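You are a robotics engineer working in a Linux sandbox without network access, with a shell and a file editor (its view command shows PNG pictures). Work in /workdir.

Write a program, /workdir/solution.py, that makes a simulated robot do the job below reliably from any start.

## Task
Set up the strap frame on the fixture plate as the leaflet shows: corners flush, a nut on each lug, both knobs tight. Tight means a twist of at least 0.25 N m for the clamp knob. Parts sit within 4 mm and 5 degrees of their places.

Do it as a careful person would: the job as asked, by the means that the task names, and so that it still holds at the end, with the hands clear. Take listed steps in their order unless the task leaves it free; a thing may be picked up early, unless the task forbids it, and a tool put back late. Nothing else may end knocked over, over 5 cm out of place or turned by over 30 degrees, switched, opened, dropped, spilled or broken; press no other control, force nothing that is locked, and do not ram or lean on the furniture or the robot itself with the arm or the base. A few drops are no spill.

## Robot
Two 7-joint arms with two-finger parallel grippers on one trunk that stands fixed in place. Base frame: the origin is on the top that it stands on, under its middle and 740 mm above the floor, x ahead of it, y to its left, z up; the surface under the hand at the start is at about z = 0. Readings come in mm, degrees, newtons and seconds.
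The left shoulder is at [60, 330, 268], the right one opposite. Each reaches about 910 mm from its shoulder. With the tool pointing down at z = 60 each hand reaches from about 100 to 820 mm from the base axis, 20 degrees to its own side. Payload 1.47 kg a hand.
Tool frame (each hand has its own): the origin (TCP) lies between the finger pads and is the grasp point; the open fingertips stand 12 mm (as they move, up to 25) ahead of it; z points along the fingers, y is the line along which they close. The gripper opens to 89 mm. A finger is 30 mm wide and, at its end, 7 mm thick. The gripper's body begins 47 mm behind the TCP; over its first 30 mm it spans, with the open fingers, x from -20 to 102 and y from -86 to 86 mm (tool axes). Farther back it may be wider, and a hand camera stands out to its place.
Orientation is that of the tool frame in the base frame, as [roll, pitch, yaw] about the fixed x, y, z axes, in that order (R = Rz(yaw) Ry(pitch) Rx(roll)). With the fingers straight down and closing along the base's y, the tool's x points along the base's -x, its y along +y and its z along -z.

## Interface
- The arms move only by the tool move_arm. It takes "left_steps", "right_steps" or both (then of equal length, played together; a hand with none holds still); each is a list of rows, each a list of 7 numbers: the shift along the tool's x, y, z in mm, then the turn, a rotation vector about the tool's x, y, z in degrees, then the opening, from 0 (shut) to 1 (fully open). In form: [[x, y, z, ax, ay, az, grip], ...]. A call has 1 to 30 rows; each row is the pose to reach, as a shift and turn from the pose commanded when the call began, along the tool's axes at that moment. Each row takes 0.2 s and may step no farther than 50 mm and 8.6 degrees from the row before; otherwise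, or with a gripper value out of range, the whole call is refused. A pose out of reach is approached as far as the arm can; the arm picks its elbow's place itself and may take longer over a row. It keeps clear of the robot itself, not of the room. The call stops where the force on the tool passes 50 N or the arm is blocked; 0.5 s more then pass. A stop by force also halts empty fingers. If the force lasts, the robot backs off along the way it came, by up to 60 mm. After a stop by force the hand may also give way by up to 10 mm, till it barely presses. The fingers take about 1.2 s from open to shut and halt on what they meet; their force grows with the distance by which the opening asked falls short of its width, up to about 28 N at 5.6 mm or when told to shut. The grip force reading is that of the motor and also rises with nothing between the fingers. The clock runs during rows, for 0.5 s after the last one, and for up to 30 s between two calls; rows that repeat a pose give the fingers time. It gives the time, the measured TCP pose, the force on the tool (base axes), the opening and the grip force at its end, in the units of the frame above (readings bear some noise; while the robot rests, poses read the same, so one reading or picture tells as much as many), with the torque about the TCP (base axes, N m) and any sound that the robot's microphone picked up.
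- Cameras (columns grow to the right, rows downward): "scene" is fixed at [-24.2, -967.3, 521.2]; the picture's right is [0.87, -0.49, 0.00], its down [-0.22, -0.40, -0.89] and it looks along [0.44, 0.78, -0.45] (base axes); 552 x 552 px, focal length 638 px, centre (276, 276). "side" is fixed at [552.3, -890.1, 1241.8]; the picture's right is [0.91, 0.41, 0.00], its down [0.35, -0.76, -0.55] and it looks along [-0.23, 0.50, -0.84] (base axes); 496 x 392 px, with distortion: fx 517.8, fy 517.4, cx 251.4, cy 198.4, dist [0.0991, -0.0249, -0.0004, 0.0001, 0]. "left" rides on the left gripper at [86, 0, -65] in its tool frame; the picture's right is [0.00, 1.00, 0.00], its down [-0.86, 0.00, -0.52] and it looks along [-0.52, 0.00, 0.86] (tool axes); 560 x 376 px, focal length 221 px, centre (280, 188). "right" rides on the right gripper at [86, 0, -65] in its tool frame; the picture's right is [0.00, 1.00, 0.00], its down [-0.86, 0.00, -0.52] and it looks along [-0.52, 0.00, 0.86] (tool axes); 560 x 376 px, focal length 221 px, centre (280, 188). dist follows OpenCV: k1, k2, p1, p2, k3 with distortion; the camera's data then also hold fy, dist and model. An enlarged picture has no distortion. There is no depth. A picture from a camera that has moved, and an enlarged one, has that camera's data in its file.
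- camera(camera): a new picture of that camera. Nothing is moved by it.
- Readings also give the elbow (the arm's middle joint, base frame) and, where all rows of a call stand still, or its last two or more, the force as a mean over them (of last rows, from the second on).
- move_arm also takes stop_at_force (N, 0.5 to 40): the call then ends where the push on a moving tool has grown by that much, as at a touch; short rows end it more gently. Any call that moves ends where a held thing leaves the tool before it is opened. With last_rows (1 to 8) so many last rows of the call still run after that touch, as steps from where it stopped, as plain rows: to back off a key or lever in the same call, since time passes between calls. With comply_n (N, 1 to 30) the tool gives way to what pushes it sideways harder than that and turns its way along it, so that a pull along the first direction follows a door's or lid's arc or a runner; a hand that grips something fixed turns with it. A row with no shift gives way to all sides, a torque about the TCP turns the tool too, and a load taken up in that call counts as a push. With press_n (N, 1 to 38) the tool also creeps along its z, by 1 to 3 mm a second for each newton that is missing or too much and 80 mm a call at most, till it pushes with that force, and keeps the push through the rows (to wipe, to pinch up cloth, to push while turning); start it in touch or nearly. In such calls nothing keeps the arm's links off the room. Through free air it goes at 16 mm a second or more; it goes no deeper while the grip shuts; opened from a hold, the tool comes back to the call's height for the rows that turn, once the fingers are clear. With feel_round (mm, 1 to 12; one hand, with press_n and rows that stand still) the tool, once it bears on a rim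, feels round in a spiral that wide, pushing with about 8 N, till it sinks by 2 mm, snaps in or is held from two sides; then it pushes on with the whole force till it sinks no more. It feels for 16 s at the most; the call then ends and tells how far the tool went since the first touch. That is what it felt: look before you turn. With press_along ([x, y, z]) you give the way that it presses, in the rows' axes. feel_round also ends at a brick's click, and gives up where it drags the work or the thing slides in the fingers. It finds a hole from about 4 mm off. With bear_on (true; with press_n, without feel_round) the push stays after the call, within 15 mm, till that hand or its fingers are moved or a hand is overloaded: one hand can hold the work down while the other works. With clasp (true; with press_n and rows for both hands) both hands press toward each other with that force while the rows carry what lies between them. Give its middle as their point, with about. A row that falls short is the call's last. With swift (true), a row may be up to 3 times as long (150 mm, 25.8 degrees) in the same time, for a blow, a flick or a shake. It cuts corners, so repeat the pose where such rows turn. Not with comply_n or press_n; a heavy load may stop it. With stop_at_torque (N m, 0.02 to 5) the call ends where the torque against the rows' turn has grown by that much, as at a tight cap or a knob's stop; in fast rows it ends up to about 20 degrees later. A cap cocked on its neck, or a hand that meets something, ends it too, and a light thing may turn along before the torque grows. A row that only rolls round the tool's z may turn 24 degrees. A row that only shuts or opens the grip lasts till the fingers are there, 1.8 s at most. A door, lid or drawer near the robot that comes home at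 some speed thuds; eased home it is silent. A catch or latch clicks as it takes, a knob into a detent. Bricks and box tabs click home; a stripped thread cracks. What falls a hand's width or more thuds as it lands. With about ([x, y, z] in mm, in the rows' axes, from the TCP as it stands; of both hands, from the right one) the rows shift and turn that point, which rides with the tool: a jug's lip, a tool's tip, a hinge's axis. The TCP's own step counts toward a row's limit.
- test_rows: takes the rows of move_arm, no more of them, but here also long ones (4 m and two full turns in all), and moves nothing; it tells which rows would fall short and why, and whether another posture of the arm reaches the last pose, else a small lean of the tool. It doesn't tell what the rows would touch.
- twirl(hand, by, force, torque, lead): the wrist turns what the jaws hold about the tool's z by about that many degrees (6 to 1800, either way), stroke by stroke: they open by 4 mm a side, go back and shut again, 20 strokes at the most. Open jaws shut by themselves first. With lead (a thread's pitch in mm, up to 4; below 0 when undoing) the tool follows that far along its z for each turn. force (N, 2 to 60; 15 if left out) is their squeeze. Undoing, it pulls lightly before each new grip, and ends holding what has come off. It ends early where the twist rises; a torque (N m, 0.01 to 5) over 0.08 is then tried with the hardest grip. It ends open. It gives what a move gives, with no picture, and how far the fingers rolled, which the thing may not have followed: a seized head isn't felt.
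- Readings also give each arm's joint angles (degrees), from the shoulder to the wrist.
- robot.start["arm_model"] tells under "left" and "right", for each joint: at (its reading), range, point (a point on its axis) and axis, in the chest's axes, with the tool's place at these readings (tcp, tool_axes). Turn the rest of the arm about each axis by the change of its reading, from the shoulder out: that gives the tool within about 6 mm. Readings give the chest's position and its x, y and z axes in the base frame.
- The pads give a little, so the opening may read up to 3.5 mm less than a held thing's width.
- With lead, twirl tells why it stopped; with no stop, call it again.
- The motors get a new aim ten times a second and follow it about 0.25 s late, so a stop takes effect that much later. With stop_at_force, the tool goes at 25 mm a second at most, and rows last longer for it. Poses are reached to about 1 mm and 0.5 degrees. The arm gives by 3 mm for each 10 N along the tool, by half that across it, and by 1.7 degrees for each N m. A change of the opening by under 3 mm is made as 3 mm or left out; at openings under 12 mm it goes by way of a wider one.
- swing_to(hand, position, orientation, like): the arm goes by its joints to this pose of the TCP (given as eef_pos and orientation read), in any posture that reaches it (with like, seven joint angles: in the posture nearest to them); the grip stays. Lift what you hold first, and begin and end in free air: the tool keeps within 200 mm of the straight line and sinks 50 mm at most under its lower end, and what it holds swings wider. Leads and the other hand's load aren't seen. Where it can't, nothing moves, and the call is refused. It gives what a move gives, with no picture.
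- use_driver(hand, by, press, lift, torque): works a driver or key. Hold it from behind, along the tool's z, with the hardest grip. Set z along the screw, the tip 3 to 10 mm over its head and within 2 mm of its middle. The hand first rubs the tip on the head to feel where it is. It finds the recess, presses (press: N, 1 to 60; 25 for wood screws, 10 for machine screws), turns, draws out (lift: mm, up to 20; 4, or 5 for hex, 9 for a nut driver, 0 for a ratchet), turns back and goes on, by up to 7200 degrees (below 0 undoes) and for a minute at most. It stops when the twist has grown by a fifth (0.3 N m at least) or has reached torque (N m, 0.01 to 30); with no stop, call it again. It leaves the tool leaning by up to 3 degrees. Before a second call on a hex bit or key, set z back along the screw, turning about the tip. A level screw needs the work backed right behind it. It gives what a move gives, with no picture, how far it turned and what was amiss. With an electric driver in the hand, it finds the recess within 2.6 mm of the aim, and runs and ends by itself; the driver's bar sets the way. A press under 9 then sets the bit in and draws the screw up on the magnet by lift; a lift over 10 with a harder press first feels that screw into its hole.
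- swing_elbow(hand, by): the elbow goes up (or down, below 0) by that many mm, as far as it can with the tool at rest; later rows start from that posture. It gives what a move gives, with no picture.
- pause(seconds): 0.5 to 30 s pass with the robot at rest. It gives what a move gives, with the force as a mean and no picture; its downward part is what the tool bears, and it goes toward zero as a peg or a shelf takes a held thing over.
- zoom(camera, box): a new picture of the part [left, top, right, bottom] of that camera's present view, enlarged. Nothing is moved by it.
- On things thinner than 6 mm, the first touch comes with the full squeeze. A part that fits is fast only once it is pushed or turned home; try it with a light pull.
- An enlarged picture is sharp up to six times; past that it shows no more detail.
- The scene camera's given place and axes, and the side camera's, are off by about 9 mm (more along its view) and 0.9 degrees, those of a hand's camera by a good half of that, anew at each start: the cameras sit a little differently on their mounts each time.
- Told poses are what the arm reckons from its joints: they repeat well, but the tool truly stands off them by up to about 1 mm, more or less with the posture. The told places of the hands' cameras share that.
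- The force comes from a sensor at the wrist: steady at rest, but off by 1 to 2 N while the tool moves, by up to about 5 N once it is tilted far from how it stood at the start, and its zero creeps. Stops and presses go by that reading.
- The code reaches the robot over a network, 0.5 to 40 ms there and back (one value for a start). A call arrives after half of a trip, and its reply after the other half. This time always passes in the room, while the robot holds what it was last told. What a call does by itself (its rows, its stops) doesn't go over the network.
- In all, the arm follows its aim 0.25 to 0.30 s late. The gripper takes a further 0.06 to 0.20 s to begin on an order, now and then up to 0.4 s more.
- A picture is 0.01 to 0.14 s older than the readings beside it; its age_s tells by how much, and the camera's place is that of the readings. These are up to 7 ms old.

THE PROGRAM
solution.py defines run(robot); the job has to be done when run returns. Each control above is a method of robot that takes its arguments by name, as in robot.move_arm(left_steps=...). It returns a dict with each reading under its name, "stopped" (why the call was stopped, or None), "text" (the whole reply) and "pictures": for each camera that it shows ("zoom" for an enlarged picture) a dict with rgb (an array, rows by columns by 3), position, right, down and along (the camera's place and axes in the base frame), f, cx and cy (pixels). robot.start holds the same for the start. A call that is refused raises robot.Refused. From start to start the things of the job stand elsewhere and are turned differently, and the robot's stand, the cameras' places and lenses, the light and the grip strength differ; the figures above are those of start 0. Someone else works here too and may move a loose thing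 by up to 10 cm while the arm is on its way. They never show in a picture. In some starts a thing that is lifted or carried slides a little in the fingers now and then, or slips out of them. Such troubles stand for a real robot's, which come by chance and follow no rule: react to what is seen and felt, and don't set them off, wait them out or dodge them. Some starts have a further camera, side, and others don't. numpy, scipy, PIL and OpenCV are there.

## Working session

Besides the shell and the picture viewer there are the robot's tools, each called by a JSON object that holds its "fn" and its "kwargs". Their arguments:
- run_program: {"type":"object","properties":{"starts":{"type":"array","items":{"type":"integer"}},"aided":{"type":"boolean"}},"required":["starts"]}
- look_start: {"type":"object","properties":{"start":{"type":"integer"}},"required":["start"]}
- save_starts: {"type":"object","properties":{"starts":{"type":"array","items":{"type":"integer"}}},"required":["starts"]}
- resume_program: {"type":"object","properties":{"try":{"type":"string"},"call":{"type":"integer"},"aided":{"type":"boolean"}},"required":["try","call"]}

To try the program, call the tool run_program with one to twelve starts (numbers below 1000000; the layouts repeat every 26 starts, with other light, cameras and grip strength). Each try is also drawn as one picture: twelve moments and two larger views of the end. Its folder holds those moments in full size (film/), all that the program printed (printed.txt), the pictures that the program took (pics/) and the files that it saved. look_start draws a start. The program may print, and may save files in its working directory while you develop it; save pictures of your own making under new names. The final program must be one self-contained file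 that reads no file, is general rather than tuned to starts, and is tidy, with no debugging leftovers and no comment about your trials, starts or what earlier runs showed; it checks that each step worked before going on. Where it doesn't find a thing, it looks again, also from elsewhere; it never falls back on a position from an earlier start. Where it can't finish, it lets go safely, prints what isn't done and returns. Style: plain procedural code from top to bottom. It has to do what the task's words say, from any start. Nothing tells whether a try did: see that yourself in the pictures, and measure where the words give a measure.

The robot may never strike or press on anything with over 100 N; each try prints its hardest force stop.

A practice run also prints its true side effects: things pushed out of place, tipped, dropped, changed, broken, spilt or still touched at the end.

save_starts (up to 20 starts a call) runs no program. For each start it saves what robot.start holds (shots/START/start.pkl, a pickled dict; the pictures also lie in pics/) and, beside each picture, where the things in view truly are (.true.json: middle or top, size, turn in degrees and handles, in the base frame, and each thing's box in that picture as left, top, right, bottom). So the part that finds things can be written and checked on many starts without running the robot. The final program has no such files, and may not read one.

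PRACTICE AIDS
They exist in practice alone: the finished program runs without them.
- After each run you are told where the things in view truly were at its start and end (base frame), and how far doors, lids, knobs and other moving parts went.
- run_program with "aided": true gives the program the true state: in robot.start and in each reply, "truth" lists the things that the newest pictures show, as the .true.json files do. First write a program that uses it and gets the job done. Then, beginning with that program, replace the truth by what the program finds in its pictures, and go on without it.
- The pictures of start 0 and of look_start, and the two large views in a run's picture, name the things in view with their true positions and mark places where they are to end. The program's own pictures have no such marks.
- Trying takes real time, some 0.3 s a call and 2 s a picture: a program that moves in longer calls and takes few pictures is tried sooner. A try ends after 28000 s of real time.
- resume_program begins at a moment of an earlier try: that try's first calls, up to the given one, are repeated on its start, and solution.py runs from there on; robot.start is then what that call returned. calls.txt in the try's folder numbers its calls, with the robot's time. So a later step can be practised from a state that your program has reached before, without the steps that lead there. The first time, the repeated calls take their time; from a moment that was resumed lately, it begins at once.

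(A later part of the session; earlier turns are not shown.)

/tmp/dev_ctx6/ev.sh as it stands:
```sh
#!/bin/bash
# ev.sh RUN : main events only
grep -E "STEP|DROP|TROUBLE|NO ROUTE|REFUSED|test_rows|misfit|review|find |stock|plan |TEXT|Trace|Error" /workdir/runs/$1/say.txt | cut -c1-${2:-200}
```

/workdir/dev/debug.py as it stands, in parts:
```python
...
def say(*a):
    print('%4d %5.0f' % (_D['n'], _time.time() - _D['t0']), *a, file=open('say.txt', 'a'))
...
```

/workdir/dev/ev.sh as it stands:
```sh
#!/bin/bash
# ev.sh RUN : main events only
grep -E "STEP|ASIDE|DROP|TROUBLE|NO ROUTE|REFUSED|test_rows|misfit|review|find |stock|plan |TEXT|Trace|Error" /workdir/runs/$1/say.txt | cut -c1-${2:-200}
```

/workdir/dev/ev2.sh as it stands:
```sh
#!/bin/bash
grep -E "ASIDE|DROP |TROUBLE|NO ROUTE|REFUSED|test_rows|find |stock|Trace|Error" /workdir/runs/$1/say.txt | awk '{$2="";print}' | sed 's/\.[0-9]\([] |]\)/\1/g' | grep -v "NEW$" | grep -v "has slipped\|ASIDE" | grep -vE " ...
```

```bash
cd /workdir; ls -d runs/027*; du -sh runs/027*; df -h /workdir | tail -1; free -g | head -2; dev/ev2.sh 027_start107 260; echo ------; dev/ev2.sh 027_start110 260; echo ------; dev/ev2.sh 027_start112 260
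```

```text
runs/027_start104
runs/027_start105
runs/027_start106
runs/027_start107
runs/027_start108
runs/027_start109
runs/027_start110
runs/027_start111
runs/027_start112
runs/027_start113
runs/027_start114
runs/027_start115
38M	runs/027_start104
39M	runs/027_start105
39M	runs/027_start106
600M	runs/027_start107
309M	runs/027_start108
40M	runs/027_start109
382M	runs/027_start110
41M	runs/027_start111
435M	runs/027_start112
42M	runs/027_start113
38M	runs/027_start114
38M	runs/027_start115
/dev/vda        252G   31G   51G  38% /
               total        used        free      shared  buff/cache   available
Mem:               3           0           3           0           0           3
105  stock 3 rack 0.92 [289 -421 0|y-180 L0]; rail 0.43 [409 -434 0|y0 L0]; bar 0.94 [492 24 0|y-267 L0]; bar 0.93 [406 222 0|y-250 L0]; knob 0.86 [280 -637 -0|y56 L0]; knob 0.80 [407 -662 0|y63 L0]; long tube 0.74 [103 216 0|y13 L0]; long tube 0.71 [410 335 0
256  find 31 4v r193 NEW stop pin 0.86 [484 -481 0|y-3 L0];
648  TROUBLE the short tube does not go into its place
814  TROUBLE the short tube does not go into its place
918  TROUBLE the short tube does not go into its place
1023  TROUBLE the short tube does not go into its place
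1130  TROUBLE the short tube does not go into its place
1235  find 255 4v r210 NEW short tube 0.75 [193 -44 0|y-245 L0];
1325  TROUBLE the short tube does not go into its place
1635  find 342 4v r233 NEW bar 0.97 [488 23 0|y-267 L0];
------
105  stock 3 rack 0.95 [289 -319 0|y-180 L0]; rail 0.44 [408 -329 -0|y-0 L0]; bar 0.98 [487 270 0|y-194 L0]; bar 0.97 [419 189 0|y-181 L0]; knob 0.89 [80 -133 0|y49 L0]; knob 0.85 [321 -507 0|y37 L0]; long tube 0.80 [95 167 0|y25 L0]; long tube 0.65 [307 266 -
297  NO ROUTE left [53 146 150|y25 L30]
297  TROUBLE the left arm does not reach there
328  NO ROUTE left [53 147 150|y-154 L30]
328  TROUBLE the left arm does not reach there
357  NO ROUTE left [27 134 150|y25 L24]
357  TROUBLE the left arm does not reach there
386  NO ROUTE left [27 135 150|y-154 L24]
386  TROUBLE the left arm does not reach there
422  TROUBLE the long tube is not where it was
447  find 82 2v r275 NEW long tube 0.52 [109 248 1|y-154 L11];
------
103  stock 3 rack 0.88 [292 -120 0|y-179 L0]; rail 0.41 [411 -144 0|y0 L0]; bar 0.97 [142 245 0|y77 L0]; bar 0.78 [494 182 0|y-231 L0]; knob 0.85 [406 -340 0|y14 L0]; knob 0.79 [507 -338 0|y41 L0]; long tube 0.74 [227 462 0|y-266 L0]; long tube 0.68 [81 491 0|
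499  find 130 4v r205 NEW lug 0.65 [437 -98 8|y-191 L14];
616  TROUBLE the fingers did not close on the lug
646  find 149 4v r205 NEW lug 0.74 [450 -99 7|y-187 L12];
738  TROUBLE the fingers did not close on the lug
781  find 156 4v r205 NEW lug 0.81 [455 -100 7|y-187 L12];
```

```bash
cd /workdir; for s in 104 105 106 109 111 113 114 115; do echo "== $s"; ls runs/027_start$s; wc -l runs/027_start$s/say.txt runs/027_start$s/calls.txt 2>/dev/null; tail -n 3 runs/027_start$s/say.txt | cut -c1-200; tail -n 3 runs/027_start$s/printed.txt 2>/dev/null; done
```

```text
== 104
d
pics
printed.txt
say.txt
solution.py
  62 runs/027_start104/say.txt
  62 total
  99    89       swing r [ 337.3 -122.2  147.6] F [ 0.3 -0.4 -0.3] w 0.0 20.4 t97   
 100    90          err [-0.1  0.2 -0.3] 0.1
 101    92 calibrate 8 [330.4 -118.8 18.1|y0.1 L0.0] [ 2.5  2.7 -2.7] 2
== 105
d
pics
printed.txt
say.txt
solution.py
  66 runs/027_start105/say.txt
  66 total
 103    97       swing r [287.9  32.8 148. ] F [-0.1 -0.4  0.3] w 0.0 20.0 t111   
 104    98          err [-0.   0.3 -0.4] 0.2
 105   101 calibrate 8 [281.5 29.0 18.0|y0.1 L0.0] [-2.1  1.2 -0.2] 2
== 106
d
pics
printed.txt
say.txt
solution.py
  62 runs/027_start106/say.txt
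  62 total
  99    89       swing r [ 337.  -121.7  148. ] F [-0.4  0.  -0.3] w 0.0 23.1 t97   
 100    89          err [ 0.   0.5 -0.4] 0.1
 101    94 calibrate 8 [331.1 -118.9 18.1|y-0.0 L0.0] [ 1.2 -1.7 -5.3] 2
== 109
d
pics
printed.txt
say.txt
solution.py
  62 runs/027_start109/say.txt
  62 total
  99    93       swing r [337.1 181.3 148.9] F [ 0.   0.4 -0.2] w 0.0 20.4 t98   
 100    93          err [-0.2 -0.   0.2] 0.4
 101    96 calibrate 8 [332.0 179.8 17.9|y-0.1 L0.0] [ 8.  -4.  -1.5] 2
== 111
d
pics
printed.txt
say.txt
solution.py
  68 runs/027_start111/say.txt
  68 total
 105   104       swing r [338.8 -18.9 147.9] F [-0.1 -0.3  0. ] w 0.0 20.3 t111   
 106   105          err [-0.3  0.2 -0.2] 0.2
 107   107 calibrate 8 [330.5 -21.4 18.1|y-0.1 L0.0] [ 2.5 -0.1  0.9] 2
== 113
d
pics
printed.txt
say.txt
solution.py
  66 runs/027_start113/say.txt
  66 total
 103    98       swing r [338.5 133.  148.5] F [0.2 0.1 0.1] w 0.0 20.8 t108   
 104    99          err [-0.3  0.6  0.4] 0.1
 105   103 calibrate 8 [331.1 128.9 18.0|y0.1 L0.0] [ 1.2 -1.8 11.4] 2
== 114
d
pics
printed.txt
say.txt
solution.py
  66 runs/027_start114/say.txt
  66 total
 103    99       swing r [337.5 181.1 148.5] F [-0.3 -0.1  0.4] w 0.0 18.2 t110   
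 104    99          err [-0.3 -0.2  0.6] 0.1
 105   101 calibrate 8 [331.5 181.6 18.3|y0.0 L0.0] [3.7 0.4 4.8] 2
== 115
d
pics
printed.txt
say.txt
solution.py
  66 runs/027_start115/say.txt
  66 total
 103    95       swing r [338.7  81.1 148.4] F [-0.1  0.5  0.2] w 0.0 22.2 t108   
 104    96          err [ 0.2 -0.  -0.4] 0.2
 105    97 calibrate 8 [331.8 79.8 17.9|y0.0 L0.0] [-5.1 -1.1 -1.1] 2
```

```bash
cd /workdir; dev/ev.sh 027_start107 220 | awk '$1>480 && $1<1460'
```

```text
 519  1454 misfit long tube 0.55 [ 0.1 -1.4  0. ] 0.2
 519  1454 STEP 6 long tube [50.  0.] 99
 519  1454 plan long tube [381.6 -122.1 18.2|y89.8 L0.1] 0s right cost 0.6 w25 pick [381.6 -122.1 49.0|y-90.2 L0.1] -> [381.6 -122.1 18.2|y-90.2 L0.1] tool [381.6 -122.1 49.0|y-90.2 L0.1] open 39/39 hover 0.0 
 546  1490 misfit long tube 0.80 [-1.7  0.3  0. ] 0.4
 546  1490 STEP 6 long tube [50.  0.] 107
 546  1490 plan long tube [378.5 -120.0 18.5|y89.6 L0.0] 0s right cost 0.4 w25 pick [378.5 -120.0 49.2|y-90.4 L0.0] -> [378.5 -120.0 18.5|y-90.4 L0.0] tool [378.5 -120.0 49.2|y-90.4 L0.0] open 39/39 hover 0.0 
 566  1514 misfit long tube 0.79 [-1.9 -0.1  0. ] 0.4
 566  1514 STEP 7 long tube [-50.   0.] 115
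 566  1515 plan long tube [410.7 335.3 0.0|y-181.9 L0.0] 0s left cost 0.8 w25 pick [410.7 335.3 30.7|y-181.9 L0.0] -> [280.7 -120.8 18.1|y90.0 L0.0] tool [280.7 -120.8 48.8|y90.0 L0.0] open 39/39 hover 0.0 
 602  1566 misfit long tube 0.88 [0.4 0.  0. ] 0.3
 602  1566 STEP 8 short tube [ 0.  91.2] 127
 602  1567 plan short tube [526.7 171.3 -0.0|y8.4 L0.0] 0s left cost 1.4 w25 pick [526.7 171.3 35.7|y-171.6 L0.0] -> [330.8 -29.7 18.1|y-180.0 L0.0] tool [330.8 -29.7 53.8|y-180.0 L0.0] open 39/39 hover 0.0 
 648  1634 TROUBLE the short tube does not go into its place
 698  1690    review long tube 0.62 [-2.  -0.2  0. ] 0.0
 698  1694 find 146 4v r240 NEW
 698  1694 STEP 8 short tube [ 0.  91.2] 147
 698  1694 plan short tube [161.0 18.1 0.0|y-265.5 L0.0] 0s right cost 1.2 w25 pick [161.0 18.1 35.7|y-85.5 L0.0] -> [330.8 -29.7 18.1|y-180.0 L0.0] tool [330.8 -29.7 53.8|y-180.0 L0.0] open 39/39 hover 0.0 
 741  1756 misfit short tube 0.82 [-1.8  0.3  0. ] 0.0
 741  1756 STEP 8 short tube [ 0.  91.2] 163
 741  1756 plan short tube [328.3 -28.9 18.8|y0.0 L0.0] 0s right cost 1.5 w25 pick [328.3 -28.9 54.5|y-180.0 L0.0] -> [328.3 -28.9 18.8|y-180.0 L0.0] tool [328.3 -28.9 54.5|y-180.0 L0.0] open 39/39 hover 0.0 
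 758  1775 misfit short tube 0.86 [ 0.1 -0.1  0. ] 0.0
 758  1775 STEP 9 short tube [  0.  -91.2] 171
 758  1776 plan short tube [540.2 185.1 0.3|y-30.0 L0.4] 1s left cost 2.2 w25 pick [540.0 185.3 36.0|y-210.0 L0.4] -> [330.6 -212.1 18.1|y-180.0 L0.0] tool [330.6 -212.1 53.8|y-180.0 L0.0] open 39/39 hover 0.0 
 814  1854 TROUBLE the short tube does not go into its place
 866  1920 find 190 4v r240 NEW
 866  1920 STEP 9 short tube [  0.  -91.2] 191
 866  1921 plan short tube [127.9 -89.3 0.1|y-90.2 L0.2] 1s left cost 2.0 w25 pick [127.8 -89.4 35.8|y89.8 L0.2] -> [330.6 -212.1 18.1|y-180.0 L0.0] tool [330.6 -212.1 53.8|y-180.0 L0.0] open 39/39 hover 0.0 
 918  2001 TROUBLE the short tube does not go into its place
 970  2065 find 210 4v r240 NEW
 970  2065 STEP 9 short tube [  0.  -91.2] 211
 970  2065 plan short tube [129.3 -89.3 0.3|y-89.6 L0.4] 0s left cost 2.0 w25 pick [129.3 -89.0 36.0|y-269.6 L0.4] -> [330.6 -212.1 18.1|y-180.0 L0.0] tool [330.6 -212.1 53.8|y-180.0 L0.0] open 39/39 hover 0.0 
1023  2151 TROUBLE the short tube does not go into its place
1075  2213 find 230 4v r240 NEW
1075  2213 STEP 9 short tube [  0.  -91.2] 231
1075  2214 plan short tube [129.3 -89.2 0.3|y-90.3 L0.5] 1s left cost 2.0 w25 pick [129.3 -89.5 36.0|y89.7 L0.5] -> [330.6 -212.1 18.1|y-180.0 L0.0] tool [330.6 -212.1 53.8|y-180.0 L0.0] open 39/39 hover 0.0 
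1130  2297 TROUBLE the short tube does not go into its place
1182  2364 find 250 4v r240 NEW
1182  2364 STEP 9 short tube [  0.  -91.2] 251
1182  2364 plan short tube [129.5 -89.3 0.1|y-90.3 L0.1] 1s left cost 2.0 w25 pick [129.4 -89.4 35.8|y89.7 L0.1] -> [330.6 -212.1 18.1|y-180.0 L0.0] tool [330.6 -212.1 53.8|y-180.0 L0.0] open 39/39 hover 0.0 
1205  2400 TROUBLE the short tube has slipped out of the fingers
1235  2445 find 255 4v r210 NEW short tube 0.75 [193.4 -44.0 0.0|y-245.0 L0.0];
1275  2496 find 256 4v r240 NEW
1275  2496 STEP 9 short tube [  0.  -91.2] 257
1275  2496 plan short tube [192.1 -43.2 0.0|y-245.2 L0.0] 1s left cost 2.1 w25 pick [192.1 -43.2 35.7|y-245.2 L0.0] -> [330.6 -212.1 18.1|y-180.0 L0.0] tool [330.6 -212.1 53.8|y-180.0 L0.0] open 39/39 hover 0.0 
1325  2571 TROUBLE the short tube does not go into its place
1377  2630 find 276 4v r240 NEW
1377  2630 STEP 9 short tube [  0.  -91.2] 277
1377  2630 plan short tube [128.7 -89.9 0.2|y-270.0 L0.3] 1s left cost 2.0 w25 pick [128.6 -90.1 35.9|y-270.0 L0.3] -> [330.6 -212.1 18.1|y-180.0 L0.0] tool [330.6 -212.1 53.8|y-180.0 L0.0] open 39/39 hover 0.0 
1414  2684 misfit short tube 0.89 [-0.6 -0.3  0. ] 0.1
1414  2684 STEP 10 lug [ 25. 125.] 289
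1414  2684 plan lug [410.5 -353.0 15.0|y-180.1 L0.0] 0s right cost 1.2 w58 pick [410.5 -353.0 35.2|y89.9 L0.0] -> [355.8 4.1 18.1|y-0.0 L0.0] tool [355.8 4.1 38.3|y-90.0 L0.0] open 72/72 hover 2.5 
1452  2743 misfit lug 0.90 [-0.1  0.7 -0.5] 0.3
1452  2743 STEP 11 lug [ -25. -125.] 300
1452  2744 plan lug [409.6 -414.9 15.0|y0.2 L0.0] 0s right cost 2.0 w58 pick [409.6 -414.9 35.2|y-269.8 L0.0] -> [305.6 -245.8 18.1|y-0.0 L0.0] tool [305.6 -245.8 38.3|y-90.0 L0.0] open 72/72 hover 2.5 
```

```bash
cd /workdir; cat dev/span.sh; dev/span.sh 027_start107 490 650 200
```

```text
#!/bin/bash
# span.sh RUN FROM TO [width]
awk -v a=$2 -v b=$3 '$1>=a && $1<=b' /workdir/runs/$1/say.txt | grep -v -E " err |swing" | awk '{$2="";$1=$1};1' | sed -E "s/stopped in row [0-9]+ \((left|right) hand\): /STOP /; s/\{'stop_at_force': ([0-9]+)\}/sf\1/; s/the force on the tool changed.*/touch/" | cut -c1-${4:-170}
490  move_ l [184.2 236.8 150.2] F [ 1.4 -0.4 0.6] w 45.5 0.0 t672
491  fit 88 sight long tube share 0.63 d [-0.1 -0.6 0. ] [0. 0. 0.3]
491  fit 89 sight long tube share 0.67 d [-0. 0. 0.] [0. 0. 0.]
492  move_ l [148.8 227.7 57.4] F [ 1.4 -0.4 0.5] w 45.1 0.1 t679 sf8
493  fit 90 sight long tube share 0.65 d [-0.5 0.4 0. ] [0. 0. 0.2]
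494  move_ l [149.1 227.8 57.5] F [ 1.4 -0.4 0.6] w 39.6 0.0 t680
495  move_ l [149.5 227.8 32.1] F [ 1.3 -0.4 0.6] w 39.2 0.1 t683 sf4
496  move_ l [149.5 227.8 32.1] F [0.9 0. 0.8] w 25.2 27.7 t685
497  move_ l [149.3 228.2 82.4] F [ 1.3 -0.5 -2.6] w 25.2 28.1 t686
497  low path 31 z 111..113
498  move_ l [149.3 228.1 111.3] F [ 1.5 -0.5 -2.3] w 25.2 27.7 t687
500  move_ l [334.2 156.4 112.9] F [ 1.4 -0.3 -3.1] w 24.8 28.4 t692
502  move_ l [381.5 -73.4 110.8] F [ 1.6 -0.5 -3.2] w 24.8 27.9 t695
504  fit 91 plate_seen plate share 0.94 d [ 0.4 0.6 -0.1] [ 0. -0. 0.]
505  fit 92 check_hold long tube share 0.80 d [-1.3 -0.2 0.3] [-0.4 0.1 0.5]
505  fit 93 check_hold long tube share 0.81 d [-0.2 0. 0.4] [-0. 0.4 0. ]
506  move_ l [380.8 -73.4 105.1] F [ 1.7 -0.5 -3. ] w 24.8 28.1 t697
507  fit 94 check_hold long tube share 0.83 d [-0.4 0.3 0.1] [ 0. 0.1 -0. ]
507  fit 95 check_hold long tube share 0.82 d [-0.1 0. 0.1] [ 0. 0.3 -0. ]
508  move_ l [379.6 -73.5 88.4] F [ 1.7 -0.6 -3.1] w 24.8 28.0 t700 sf6
509  move_ l [379.8 -74.5 88.3] F [ 1.6 -0.6 -2.9] w 24.8 27.9 t701 sf6
510  move_ l [378.6 -73.6 88.5] F [ 1.6 -0.5 -3. ] w 24.8 27.7 t702 sf6
511  move_ l [379.8 -74.5 88.5] F [ 1.6 -0.3 -2.9] w 24.8 27.7 t702 sf6
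512  move_ l [379. -74.2 56. ] F [ 1.5 -0.3 -3. ] w 24.8 27.9 t707 sf7
513  move_ l [381.2 -75. 56.2] F [ 1.6 -0.4 -3.1] w 24.8 28.7 t708 sf6
514  move_ l [380.9 -73.9 55.9] F [ 1.6 -0.5 -3.1] w 24.8 28.5 t708 sf6
515  move_ l [381.3 -73.5 52.6] F [ 1.6 -0.4 -2.8] w 24.8 28.0 t710 sf8
516  move_ l [381.4 -73.6 52.7] F [ 1.7 -0.5 0. ] w 38.5 0.1 t711
517  move_ l [380.7 -44.1 149.8] F [ 1.4 -0.4 0.2] w 38.5 0.1 t712
518  fit 96 plate_seen plate share 0.92 d [ 0.3 0.5 -0. ] [-0. -0.1 0. ]
519  fit 97 <genexpr> long tube share 0.55 d [ 0.1 -1.4 0. ] [-0. -0. -0.2]
519  fit 98 <genexpr> long tube share 0.55 d [ 0.1 -1.4 -0. ] [ 0. 0. -0.2]
519  misfit long tube 0.55 [ 0.1 -1.4 0. ] 0.2
519  STEP 6 long tube [50. 0.] 99
519  plan long tube [381.6 -122.1 18.2|y89.8 L0.1] 0s right cost 0.6 w25 pick [381.6 -122.1 49.0|y-90.2 L0.1] -> [381.6 -122.1 18.2|y-90.2 L0.1] tool [381.6 -122.1 49.0|y-90.2 L0.1] open 39/39 hover 0
520  move_ l [380.9 -44.1 150.5] F [ 1.5 -0.4 -0.2] w 0.0 22.9 t715
530  fit 100 plate_seen plate share 0.91 d [0. 0.4 0.6] [-0. -0. 0.]
531  move_ r [ 381.6 -122.4 149.9] F [0.1 0.4 0.3] w 45.1 0.1 t734
532  fit 101 sight long tube share 0.79 d [-1.8 0.5 0. ] [ 0. 0. -0.3]
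532  fit 102 sight long tube share 0.79 d [-0. -0. -0.] [ 0. 0. -0.]
533  move_ r [ 380. -121.8 74. ] F [0.3 0.5 0.6] w 45.1 0.0 t740 sf8
534  fit 103 sight long tube share 0.76 d [-0.3 -1. 0. ] [-0. 0. 0.4]
535  move_ r [ 379.8 -121.8 73.8] F [0.3 0.3 0.3] w 39.2 0.2 t742
536  move_ r [ 379.6 -121.8 49.3] F [0.3 0.4 0.2] w 39.2 0.1 t745 sf4
537  move_ r [ 379.4 -121.9 49.3] F [0.2 0.2 0.5] w 24.8 28.4 t747
538  move_ r [ 379.8 -121. 49. ] F [ 0.5 0.2 -2.4] w 24.8 27.8 t748 sf8
539  move_ r [ 379.7 -119.8 49.1] F [ 0.3 0.5 -2.8] w 24.8 28.0 t748 sf6
540  move_ r [ 381. -120.9 49.4] F [ 0.5 0.2 -2.7] w 24.8 27.9 t749 sf6
541  move_ r [ 379.4 -119.8 49.3] F [ 0.5 0.2 -2.7] w 24.8 28.2 t750 sf6
542  move_ r [ 379.8 -119.7 49.2] F [-0.2 0.4 1.5] w 24.8 27.9 t751 sf8
543  move_ r [ 379.7 -119.9 49. ] F [0.2 0.5 0.1] w 38.5 0.0 t753
544  move_ r [ 379.6 -120.4 150.3] F [ 0.2 0.6 -0.1] w 38.5 0.0 t754
545  fit 104 plate_seen plate share 0.93 d [0. 0.2 0.5] [-0. -0. 0.]
546  fit 105 <genexpr> long tube share 0.80 d [-1.7 0.3 0. ] [-0. 0. -0.4]
546  fit 106 <genexpr> long tube share 0.80 d [-1.7 0.3 0. ] [ 0. 0. -0.4]
546  misfit long tube 0.80 [-1.7 0.3 0. ] 0.4
546  STEP 6 long tube [50. 0.] 107
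546  plan long tube [378.5 -120.0 18.5|y89.6 L0.0] 0s right cost 0.4 w25 pick [378.5 -120.0 49.2|y-90.4 L0.0] -> [378.5 -120.0 18.5|y-90.4 L0.0] tool [378.5 -120.0 49.2|y-90.4 L0.0] open 39/39 hover 0
550  fit 108 plate_seen plate share 0.92 d [-0.1 0.1 0.5] [-0. -0. 0.]
551  move_ r [ 378.6 -119.6 150.2] F [0.7 0.2 0.4] w 44.4 0.1 t760
552  fit 109 sight long tube share 0.78 d [-0.1 0. -0. ] [-0. 0. -0.]
552  fit 110 sight long tube share 0.78 d [-0. -0. 0.] [ 0. 0. -0.]
553  move_ r [ 378. -119.8 74.5] F [0.4 0.5 0.4] w 44.4 0.0 t766 sf8
554  fit 111 sight long tube share 0.76 d [-0.1 -0.5 0. ] [-0. 0. -0.1]
555  move_ r [ 377.8 -120. 74.2] F [0.3 0.4 0.4] w 38.5 0.0 t767
556  move_ r [ 378. -120. 48.9] F [0.3 0.4 0.5] w 38.5 0.1 t770 sf4
557  move_ r [ 378.2 -119.9 49.2] F [-0.3 0.1 0.3] w 24.8 27.9 t772
558  move_ r [ 379.9 -119.8 50. ] F [0.3 0.6 0.4] w 24.8 28.1 t773 sf8
559  move_ r [ 379.9 -121. 50.3] F [ 0.4 0.3 -0.1] w 24.8 27.6 t774 sf6
560  move_ r [ 380.9 -119.7 50.5] F [0.4 0.2 0.3] w 24.8 27.5 t775 sf6
561  move_ r [ 379.5 -120.2 50.2] F [0.4 0.7 0.2] w 24.8 27.9 t776 sf6
562  move_ r [ 379.4 -120.2 48.8] F [-0.2 0.2 0.3] w 24.8 27.7 t777 sf8
563  move_ r [ 379.3 -120.2 48.7] F [0.3 0.1 0.1] w 38.5 0.1 t779
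564  move_ r [ 379.5 -120.7 150.9] F [0.6 0.1 0.5] w 38.5 0.0 t781
565  fit 112 plate_seen plate share 0.91 d [-0.1 0.3 0.6] [-0. -0. 0.]
566  fit 113 <genexpr> long tube share 0.79 d [-1.9 -0.1 0. ] [-0. -0. -0.4]
566  fit 114 <genexpr> long tube share 0.78 d [-1.9 -0.1 0. ] [ 0. 0. -0.4]
566  misfit long tube 0.79 [-1.9 -0.1 0. ] 0.4
566  STEP 7 long tube [-50. 0.] 115
566  plan long tube [410.7 335.3 0.0|y-181.9 L0.0] 0s left cost 0.8 w25 pick [410.7 335.3 30.7|y-181.9 L0.0] -> [280.7 -120.8 18.1|y90.0 L0.0] tool [280.7 -120.8 48.8|y90.0 L0.0] open 39/39 hover 0.0
567  move_ r [ 379.5 -120.8 150.2] F [0.5 0.3 0.3] w 0.0 22.6 t784
577  move_ l [410.6 336.2 149.6] F [ 1.2 -0.1 0.5] w 45.1 0.1 t800
578  fit 116 sight long tube share 0.58 d [0. 3.6 0. ] [0. 0. 0.1]
578  fit 117 sight long tube share 0.58 d [-0. 0. 0.] [ 0. 0. -0.]
579  move_ l [410.6 339.6 55.4] F [ 1.2 -0.2 0.6] w 45.1 0.0 t806 sf8
580  fit 118 sight long tube share 0.54 d [-0. -0.2 0. ] [0. 0. 0.3]
581  move_ l [410.6 339.6 55.5] F [ 1.2 -0.2 0.5] w 39.2 0.0 t808
582  move_ l [410.6 339.1 30.9] F [ 1.2 -0.2 0.6] w 39.2 0.1 t811 sf4
583  move_ l [410.5 339.2 30.9] F [-1. -0.5 4.3] w 24.8 27.8 t812
584  move_ l [411.6 338.5 81.4] F [ 1.2 -0.2 -2.4] w 24.8 28.4 t814
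584  low path 28 z 110..110
585  move_ l [411.3 338.4 109.9] F [ 1.4 -0.4 -2.4] w 24.8 28.0 t816
587  move_ l [204.9 21.5 109.5] F [ 1.4 -0.1 -2.1] w 24.8 27.9 t820
589  move_ l [ 280.1 -121.2 110. ] F [ 1.4 -0.1 -2.1] w 24.8 27.9 t824
591  fit 119 plate_seen plate share 0.96 d [-0. 0.3 -0.2] [-0.1 -0. 0. ]
592  fit 120 check_hold long tube share 0.78 d [0.9 0. 2.6] [ 0. -0.1 0.3]
592  fit 121 check_hold long tube share 0.81 d [-2.6 -0. 0.7] [-0. 0.2 -0. ]
593  move_ l [ 281.2 -119.9 103.9] F [ 1.2 -0.2 -2.3] w 24.8 28.1 t826
594  fit 122 check_hold long tube share 0.79 d [-0.5 0.2 0.3] [ 0. 0.1 -0. ]
594  fit 123 check_hold long tube share 0.81 d [-2. 0. 0.4] [ 0. 0.2 -0. ]
595  move_ l [ 283.6 -120.3 85.6] F [ 1.3 -0.2 -2.2] w 24.8 28.4 t829 sf6
596  move_ l [ 283.6 -119.9 53.9] F [ 1.2 -0.2 -2.2] w 24.8 28.0 t832 sf7
597  move_ l [ 281.5 -120.2 54.2] F [ 1.6 -0.3 -2.5] w 24.8 28.0 t833 sf6
598  move_ l [ 281.7 -120.5 51.4] F [1.4 0.3 0.2] w 24.8 27.8 t834 sf8
599  move_ l [ 281.7 -120.4 51.6] F [ 1.3 -0.3 0.6] w 38.5 0.1 t836
600  move_ l [ 281.2 -120.9 150.2] F [ 1.1 -0.2 0.3] w 38.5 0.1 t838
601  fit 124 plate_seen plate share 0.92 d [ 0.2 0.1 -0.3] [-0.1 -0.1 0. ]
602  fit 125 <genexpr> long tube share 0.88 d [0.4 0. 0. ] [-0. -0. 0.3]
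602  fit 126 <genexpr> long tube share 0.88 d [0.4 0. 0. ] [-0. 0. 0.3]
602  misfit long tube 0.88 [0.4 0. 0. ] 0.3
602  STEP 8 short tube [ 0. 91.2] 127
602  plan short tube [526.7 171.3 -0.0|y8.4 L0.0] 0s left cost 1.4 w25 pick [526.7 171.3 35.7|y-171.6 L0.0] -> [330.8 -29.7 18.1|y-180.0 L0.0] tool [330.8 -29.7 53.8|y-180.0 L0.0] open 39/39 hover 0.0
606  move_ l [526.8 171.2 149.6] F [ 1.2 -0.3 0.5] w 44.4 0.1 t845
607  fit 128 sight short tube share 0.69 d [-0.1 1. 0. ] [0. 0. 0.1]
607  fit 129 sight short tube share 0.69 d [ 0. -0. 0.] [ 0. 0. -0.]
608  move_ l [526.9 172.3 60.7] F [ 1.2 -0.3 0.7] w 44.4 0.0 t852 sf8
609  fit 130 sight short tube share 0.71 d [0.1 0.2 0. ] [ 0. 0. -0.]
610  move_ l [526.8 172.3 60.7] F [ 1.4 -0.3 0.5] w 38.5 0.1 t854
611  move_ l [526.5 172. 35.6] F [ 1.4 -0.4 0.8] w 38.5 0.1 t857 sf4
612  move_ l [526.5 172. 35.8] F [ 1.2 -0.4 0.6] w 24.8 28.3 t858
613  move_ l [526.3 172.5 85.2] F [ 1.3 -0.2 -0.8] w 24.8 27.5 t859
613  low path 18 z 105..108
614  move_ l [526. 173.1 105.4] F [ 1.4 -0.2 -0.7] w 24.8 27.7 t860
616  move_ l [331.4 -30.6 107. ] F [ 1.4 -0.5 -0.4] w 24.8 27.7 t865
618  fit 131 plate_seen plate share 0.90 d [0.1 0.5 0.2] [-0.1 -0. 0. ]
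619  fit 132 check_hold short tube share 0.80 d [ 0.2 -0.5 -0.6] [-0.1 -0.1 0.2]
619  fit 133 check_hold short tube share 0.80 d [ 0. -0. -0.] [-0. -0. 0.]
620  move_ l [331.1 -29.6 100.3] F [ 1.3 -0.5 -0.5] w 24.8 27.7 t866
621  fit 134 check_hold short tube share 0.78 d [0.1 0.9 0. ] [-0. 0. -0.]
621  fit 135 check_hold short tube share 0.78 d [-0. 0. 0.] [-0. 0. -0.]
622  move_ l [331.5 -29.7 82.5] F [ 1.4 -0.5 -0.5] w 24.8 27.7 t869 sf6
623  move_ l [330.9 -28. 82.7] F [ 1.2 -0.3 -0.5] w 24.8 27.7 t870 sf6
624  move_ l [330.2 -29.5 82.3] F [ 1.3 -0.2 -0.5] w 24.8 27.9 t871 sf6
625  move_ l [331.3 -29.2 82. ] F [ 1.3 -0.3 -0.6] w 24.8 28.0 t872 sf6
626  move_ l [332.3 -29.4 78.5] F [ 1.4 -0.1 0.3] w 24.8 27.9 t874 sf7 STOP touch
627  move_ l [331.4 -28.2 90.6] F [ 1.3 -0.1 -0.7] w 24.8 27.8 t875
628  fit 136 check_hold short tube share 0.81 d [-0.3 0.8 0.2] [-0.1 0.2 -0.1]
628  fit 137 check_hold short tube share 0.82 d [ 0. 0. -0.] [-0. 0. -0.]
629  move_ l [332.4 -27.9 82.2] F [ 1.3 -0.3 -0.4] w 24.8 27.8 t877 sf6
630  move_ l [333.5 -28.2 83.2] F [ 1.4 -0.3 -0.4] w 24.8 27.5 t878 sf6
631  move_ l [333.2 -28.2 82.8] F [ 1.4 -0.3 -0.5] w 24.8 28.0 t879 sf6
632  move_ l [333.2 -28.8 78.5] F [ 1.1 -0.5 1.2] w 24.8 27.7 t880 sf7 STOP touch
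633  move_ l [332.4 -28.3 90.7] F [ 1.5 -0.1 -0.8] w 24.8 27.6 t882
634  fit 138 check_hold short tube share 0.85 d [ 0.4 -0.8 0.1] [-0. 0.1 0.1]
634  fit 139 check_hold short tube share 0.85 d [ 0. -0. -0.] [0. 0. 0.]
635  move_ l [329.3 -29.2 81.9] F [ 1.6 -0.5 -0.4] w 24.8 28.2 t883 sf6
636  move_ l [329.5 -29.5 78.7] F [1.3 0. 0.7] w 24.8 27.9 t885 sf7 STOP touch
637  move_ l [329.1 -28.9 91.3] F [ 1.4 -0.4 -0.7] w 24.8 27.8 t886
638  fit 140 check_hold short tube share 0.84 d [-0. -0.2 -0.1] [ 0. -0.1 -0. ]
638  fit 141 check_hold short tube share 0.84 d [-0. 0. -0.] [ 0. -0. -0.]
639  move_ l [334.3 -29.3 82.5] F [ 1.4 -0.3 -0.6] w 24.8 28.1 t888 sf6
640  move_ l [334. -29.4 78.5] F [1.1 0. 1. ] w 24.8 27.6 t891 sf7 STOP touch
641  move_ l [333.7 -29.2 91. ] F [ 1.5 -0.3 -0.7] w 24.8 27.6 t892
642  fit 142 check_hold short tube share 0.87 d [-0.1 -0.1 0.2] [ 0. 0.3 -0. ]
642  fit 143 check_hold short tube share 0.87 d [ 0. -0. -0.] [ 0. 0. -0.]
643  move_ l [327.7 -29.5 83.3] F [ 1.6 -0.2 -0.5] w 24.8 28.3 t894 sf6
644  move_ l [329.2 -29.5 83. ] F [ 1.5 -0.3 -0.5] w 24.8 28.0 t895 sf6
645  move_ l [327.6 -28.4 82.2] F [ 1.6 -0.4 -0.5] w 24.8 27.8 t896 sf6
646  move_ l [329.3 -29.4 83.5] F [ 1.5 -0.3 -0.4] w 24.8 27.9 t897 sf6
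647  move_ l [328.9 -30. 78.7] F [1.6 0.2 0.6] w 24.8 28.0 t898 sf7 STOP touch
648  move_ l [328.7 -29.2 91.6] F [ 1.4 -0.4 -0.8] w 24.8 28.1 t900
648  TROUBLE the short tube does not go into its place
649  move_ l [328.8 -29.9 150.7] F [ 1.4 -0.4 -0.6] w 24.8 27.8 t901
649  low path 25 z 105..150
650  move_ l [328.7 -29.7 150.2] F [ 1.3 -0.2 -0.6] w 24.8 27.5 t902
```

```bash
cd /workdir; export OMP_NUM_THREADS=1 PYTHONPATH=$PYTHONPATH:/workdir/dev; rm -rf dev_old5; cp -r dev dev_old5; grep -n "cache\|colour_map\|looked_up" dev/p*.py | cut -c1-170
cat > /tmp/cen.py <<'E'
import re,glob,numpy as np
rows=[]
for f in glob.glob('/workdir/runs/02[457]_*/say.txt'):
    L=open(f).read().split('\n'); prev=None
    for i,l in enumerate(L[:-1]):
        m=re.search(r'(move_|swing) (\w) \[([^\]]*)\]',l)
        if not m: continue
        e=re.search(r'err \[([^\]]*)\]',L[i+1]) or (i+2<len(L) and 'swing' in l and re.search(r'err \[([^\]]*)\]',L[i+2]))
        if not e: prev=None; continue
        p=np.array(m[3].split(),float); aim=p-np.array(e[1].split(),float)
        if prev is not None and "force': 6" in l and abs(aim[2]-prev[1][2])<0.25 and np.hypot(*(aim-prev[1])[:2])<1.8:
            rows.append([*(aim-prev[1])[:2],*(p-prev[0])[:2]])
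        prev=p,aim
r=np.array(rows); c,a=r[:,:2],r[:,2:]; n=np.linalg.norm(c,axis=1); u=c/n[:,None]; al=(a*u).sum(1); ac=a[:,0]*u[:,1]-a[:,1]*u[:,0]
print(len(r))
for lo,hi in((0,.55),(.55,.7),(.7,.9),(.9,1.2),(1.2,1.8)):
    k=(n>=lo)&(n<hi); print(lo,hi,k.sum(),'cmd %.2f along %.2f sd %.2f across sd %.2f resid rms %.2f'%(n[k].mean(),al[k].mean(),al[k].std(),ac[k].std(),np.sqrt(((a-c)[k]**2).sum(1).mean())))
E
python /tmp/cen.py; for k in "long tube" "short tube"; do grep -h "misfit $k" runs/02[3457]_*/say.txt | sed 's/.*\[//; s/\]//' | awk -v k="$k" '{d=sqrt($1*$1+$2*$2); n++; if(d>1.3)a++; if(d>1.8)b++; if(d>2.2)c++} END{print k,n,a,b,c}'; done
```

```text
dev/p2_vision.py:12:                fingers=fingers, finger_hulls=[planes_of(piece) for piece in fingers], cache={})
dev/p2_vision.py:76:    if 'pyramid' not in view['cache']:
dev/p2_vision.py:77:        pyramid = view['cache']['pyramid'] = [cv2.GaussianBlur(view['rgb'].astype(np.float32), (0, 0), 0.7)]
dev/p2_vision.py:82:    colour = sum(cv2.remap(view['cache']['pyramid'][level], np.float32((line + k * slide) / 2 ** level), None,
dev/p2_vision.py:159:            if key not in view['cache']:
dev/p2_vision.py:160:                view['cache'][key] = outline(view, SHAPES[thing['kind']], thing['pose'], (), 3000)
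dev/p2_vision.py:161:            outlines.append(view['cache'][key])
dev/p2_vision.py:252:def colour_map(view, colour):
dev/p2_vision.py:254:    if 'table' not in view['cache']:
dev/p2_vision.py:266:        view['cache'].update({name: np.int8(np.where(fingers, -1, 100 * m)) for name, m in maps.items()})
dev/p2_vision.py:267:    return view['cache'][colour]
dev/p2_vision.py:270:def looked_up(view, image, points):
dev/p2_vision.py:278:    return looked_up(view, colour_map(view, colour), points)
dev/p2b_search.py:100:    stir = mean_seen([looked_up(view, np.maximum(layer.max(0), 0), grid) for view, layer in zip(views, layers)])
344
0 0.55 95 cmd 0.49 along 0.68 sd 0.55 across sd 0.32 resid rms 0.67
0.55 0.7 90 cmd 0.62 along 0.88 sd 0.54 across sd 0.41 resid rms 0.72
0.7 0.9 84 cmd 0.78 along 1.19 sd 0.49 across sd 0.38 resid rms 0.75
0.9 1.2 48 cmd 1.00 along 1.36 sd 0.41 across sd 0.41 resid rms 0.69
1.2 1.8 27 cmd 1.39 along 1.65 sd 0.52 across sd 0.36 resid rms 0.67
long tube 51 17 9 5
short tube 44 7 2 
```

```bash
cd /workdir; dev/ev.sh 027_start112 230 | awk '$1>440 && $1<900'; dev/span.sh 027_start112 600 618 200;  dev/span.sh 027_start112 722 740 200
```

```text
 448  1376 misfit short tube 0.88 [ 0.1 -0.2  0. ] 0.2
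 448  1376 STEP 10 lug [ 25. 125.] 126
 448  1376 plan lug [412.1 -114.4 15.0|y0.1 L0.0] 1s right cost 1.9 w58 pick [412.1 -114.4 35.2|y-89.9 L0.0] -> [356.7 304.6 18.3|y-0.0 L0.0] tool [356.7 304.6 38.5|y-90.0 L0.0] open 72/72 hover 2.5 
 469  1407 TROUBLE the lug has slipped out of the fingers
 499  1446 find 130 4v r205 NEW lug 0.65 [437.6 -98.4 8.9|y-191.1 L14.8];
 535  1497 find 131 4v r240 NEW
 535  1497 STEP 10 lug [ 25. 125.] 132
 535  1497 plan lug [409.8 -48.4 15.0|y-175.5 L0.0] 0s left cost 1.8 w58 pick [409.8 -48.4 35.2|y-265.5 L0.0] -> [356.7 304.6 18.3|y-180.0 L0.0] tool [356.7 304.6 38.5|y90.0 L0.0] open 72/72 hover 2.5 
 567  1555 misfit lug 0.95 [ 0.7  0.1 -0.4] 0.1
 567  1555 STEP 11 lug [ -25. -125.] 143
 605  1595 find 144 4v r75 NEW lug 0.78 [437.6 -98.5 8.9|y-191.4 L14.8];
 605  1599 plan lug [437.6 -98.5 8.9|y-191.4 L14.8] 4s right cost 4.3 w58 pick [443.9 -97.9 32.8|y-102.5 L14.8] -> [306.6 54.6 18.3|y-0.0 L0.0] tool [306.6 54.6 43.0|y-90.0 L0.0] open 72/72 hover 0.0 
 616  1619 TROUBLE the fingers did not close on the lug
 646  1659 find 149 4v r205 NEW lug 0.74 [450.4 -99.3 7.4|y-187.9 L12.5];
 682  1707 find 150 4v r240 NEW
 682  1707 STEP 11 lug [ -25. -125.] 151
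 718  1749 find 152 4v r75 NEW lug 0.82 [450.5 -99.3 7.4|y-188.0 L12.5];
 718  1757 plan lug [450.5 -99.3 7.4|y-188.0 L12.5] 8s left cost 4.6 w58 pick [455.8 -99.5 31.6|y81.7 L12.5] -> [306.6 54.6 18.3|y-180.0 L0.0] tool [306.6 54.6 43.0|y90.0 L0.0] open 72/72 hover 0.0 
 738  1791 TROUBLE the fingers did not close on the lug
 781  1843 find 156 4v r205 NEW lug 0.81 [455.2 -100.4 7.4|y-187.0 L12.5];
 817  1892 find 157 4v r240 NEW
 817  1892 STEP 11 lug [ -25. -125.] 158
 853  1937 find 159 4v r75 NEW lug 0.78 [455.4 -100.9 0.0|y-187.1 L0.0];
 853  1949 plan lug [455.4 -100.9 0.0|y-187.1 L0.0] 12s None 160
 853  1949 ASIDE lug [455.4 -100.9 0.0|y-187.1 L0.0]
 853  1953 plan lug [455.4 -100.9 0.0|y-187.1 L0.0] 4s right cost 4.5 w40 pick [473.3 -103.1 24.3|y-187.1 L0.0] -> [135.0 60.0 0.0|y-90.0 L0.0] tool [135.0 78.0 24.3|y-90.0 L0.0] open 54/54 hover 0.0 
 875  1998 STEP 11 lug [ -25. -125.] 166
 875  1998 plan lug [134.9 60.4 0.0|y-90.0 L0.0] 0s right cost 1.6 w58 pick [134.9 60.4 21.7|y-180.0 L0.0] -> [306.6 54.6 18.3|y-0.0 L0.0] tool [306.6 54.6 40.0|y-90.0 L0.0] open 72/72 hover 0.0 
605  fit 145 plate_seen plate share 0.91 d [-0.5 0.3 0.1] [ 0.2 -0.1 -0. ]
605  find 144 4v r75 NEW lug 0.78 [437.6 -98.5 8.9|y-191.4 L14.8];
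605  plan lug [437.6 -98.5 8.9|y-191.4 L14.8] 4s right cost 4.3 w58 pick [443.9 -97.9 32.8|y-102.5 L14.8] -> [306.6 54.6 18.3|y-0.0 L0.0] tool [306.6 54.6 43.0|y-90.0 L0.0] open 72/72 hover 0.0
609  move_ r [ 489.4 -102.7 146.4] F [0.4 0.8 0.7] w 72.4 0.1 t870
610  fit 146 sight lug share 0.82 d [-0.2 -0.8 0. ] [ 0. -0. 0.9]
610  fit 147 sight lug share 0.82 d [-0. 0. -0.] [ 0. -0. 0.]
611  move_ r [449.4 -99.7 56.9] F [0.5 0.7 1.2] w 72.4 0.0 t877 sf8
612  fit 148 sight lug share 0.71 d [-0. -0.1 0. ] [0. 0. 0.9]
613  move_ r [449.8 -99.8 57.3] F [0.8 0.8 1. ] w 72.4 0.0 t878
614  move_ r [442.8 -99.2 32.6] F [0.6 0.9 1.1] w 72.4 0.0 t881 sf4
615  move_ r [447.5 -97.2 40.2] F [1.2 1. 3. ] w 28.4 2.3 t883 STOP the held thing left the tool; the commanded pose is now the measured one
616  move_ r [448.6 -97.4 39.9] F [0.6 0.9 1.1] w 72.4 0.1 t886
616  TROUBLE the fingers did not close on the lug
617  move_ r [ 487.2 -101.6 144.9] F [0.6 0.8 0.7] w 72.4 0.0 t888
618  move_ r [ 487.2 -101.1 145. ] F [0.4 0.7 1.1] w 0.0 22.3 t890
731  move_ l [ 496.4 -103.1 147.9] F [ 0.3 -0.3 0.5] w 72.0 0.0 t1039
732  fit 153 sight lug share 0.84 d [-2.4 0.8 0. ] [ 0. 0. -0.3]
732  fit 154 sight lug share 0.84 d [-0. 0. 0.] [-0. 0. 0.]
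733  move_ l [458.8 -99.2 56. ] F [ 0.1 -0.2 0.4] w 72.0 0.1 t1046 sf8
734  fit 155 sight lug share 0.77 d [0.3 0.2 0. ] [-0. 0. -0.6]
735  move_ l [458.5 -99.5 56. ] F [ 0. -0.4 0.4] w 72.0 0.1 t1047
736  move_ l [453.7 -98.5 31.5] F [ 0.2 -0.4 0.5] w 72.0 0.0 t1050 sf4
737  move_ l [456.2 -98.7 34.1] F [3.1 0.2 4.3] w 0.0 23.3 t1052
738  move_ l [456. -98.8 34.3] F [-0.2 -0.2 0.4] w 72.0 0.0 t1055
738  TROUBLE the fingers did not close on the lug
739  move_ l [ 493. -102.9 144.8] F [0. 0. 0.6] w 72.0 0.0 t1057
740  move_ l [ 493. -102.7 144.8] F [-0.1 -0.3 0.2] w 0.0 22.7 t1059
```

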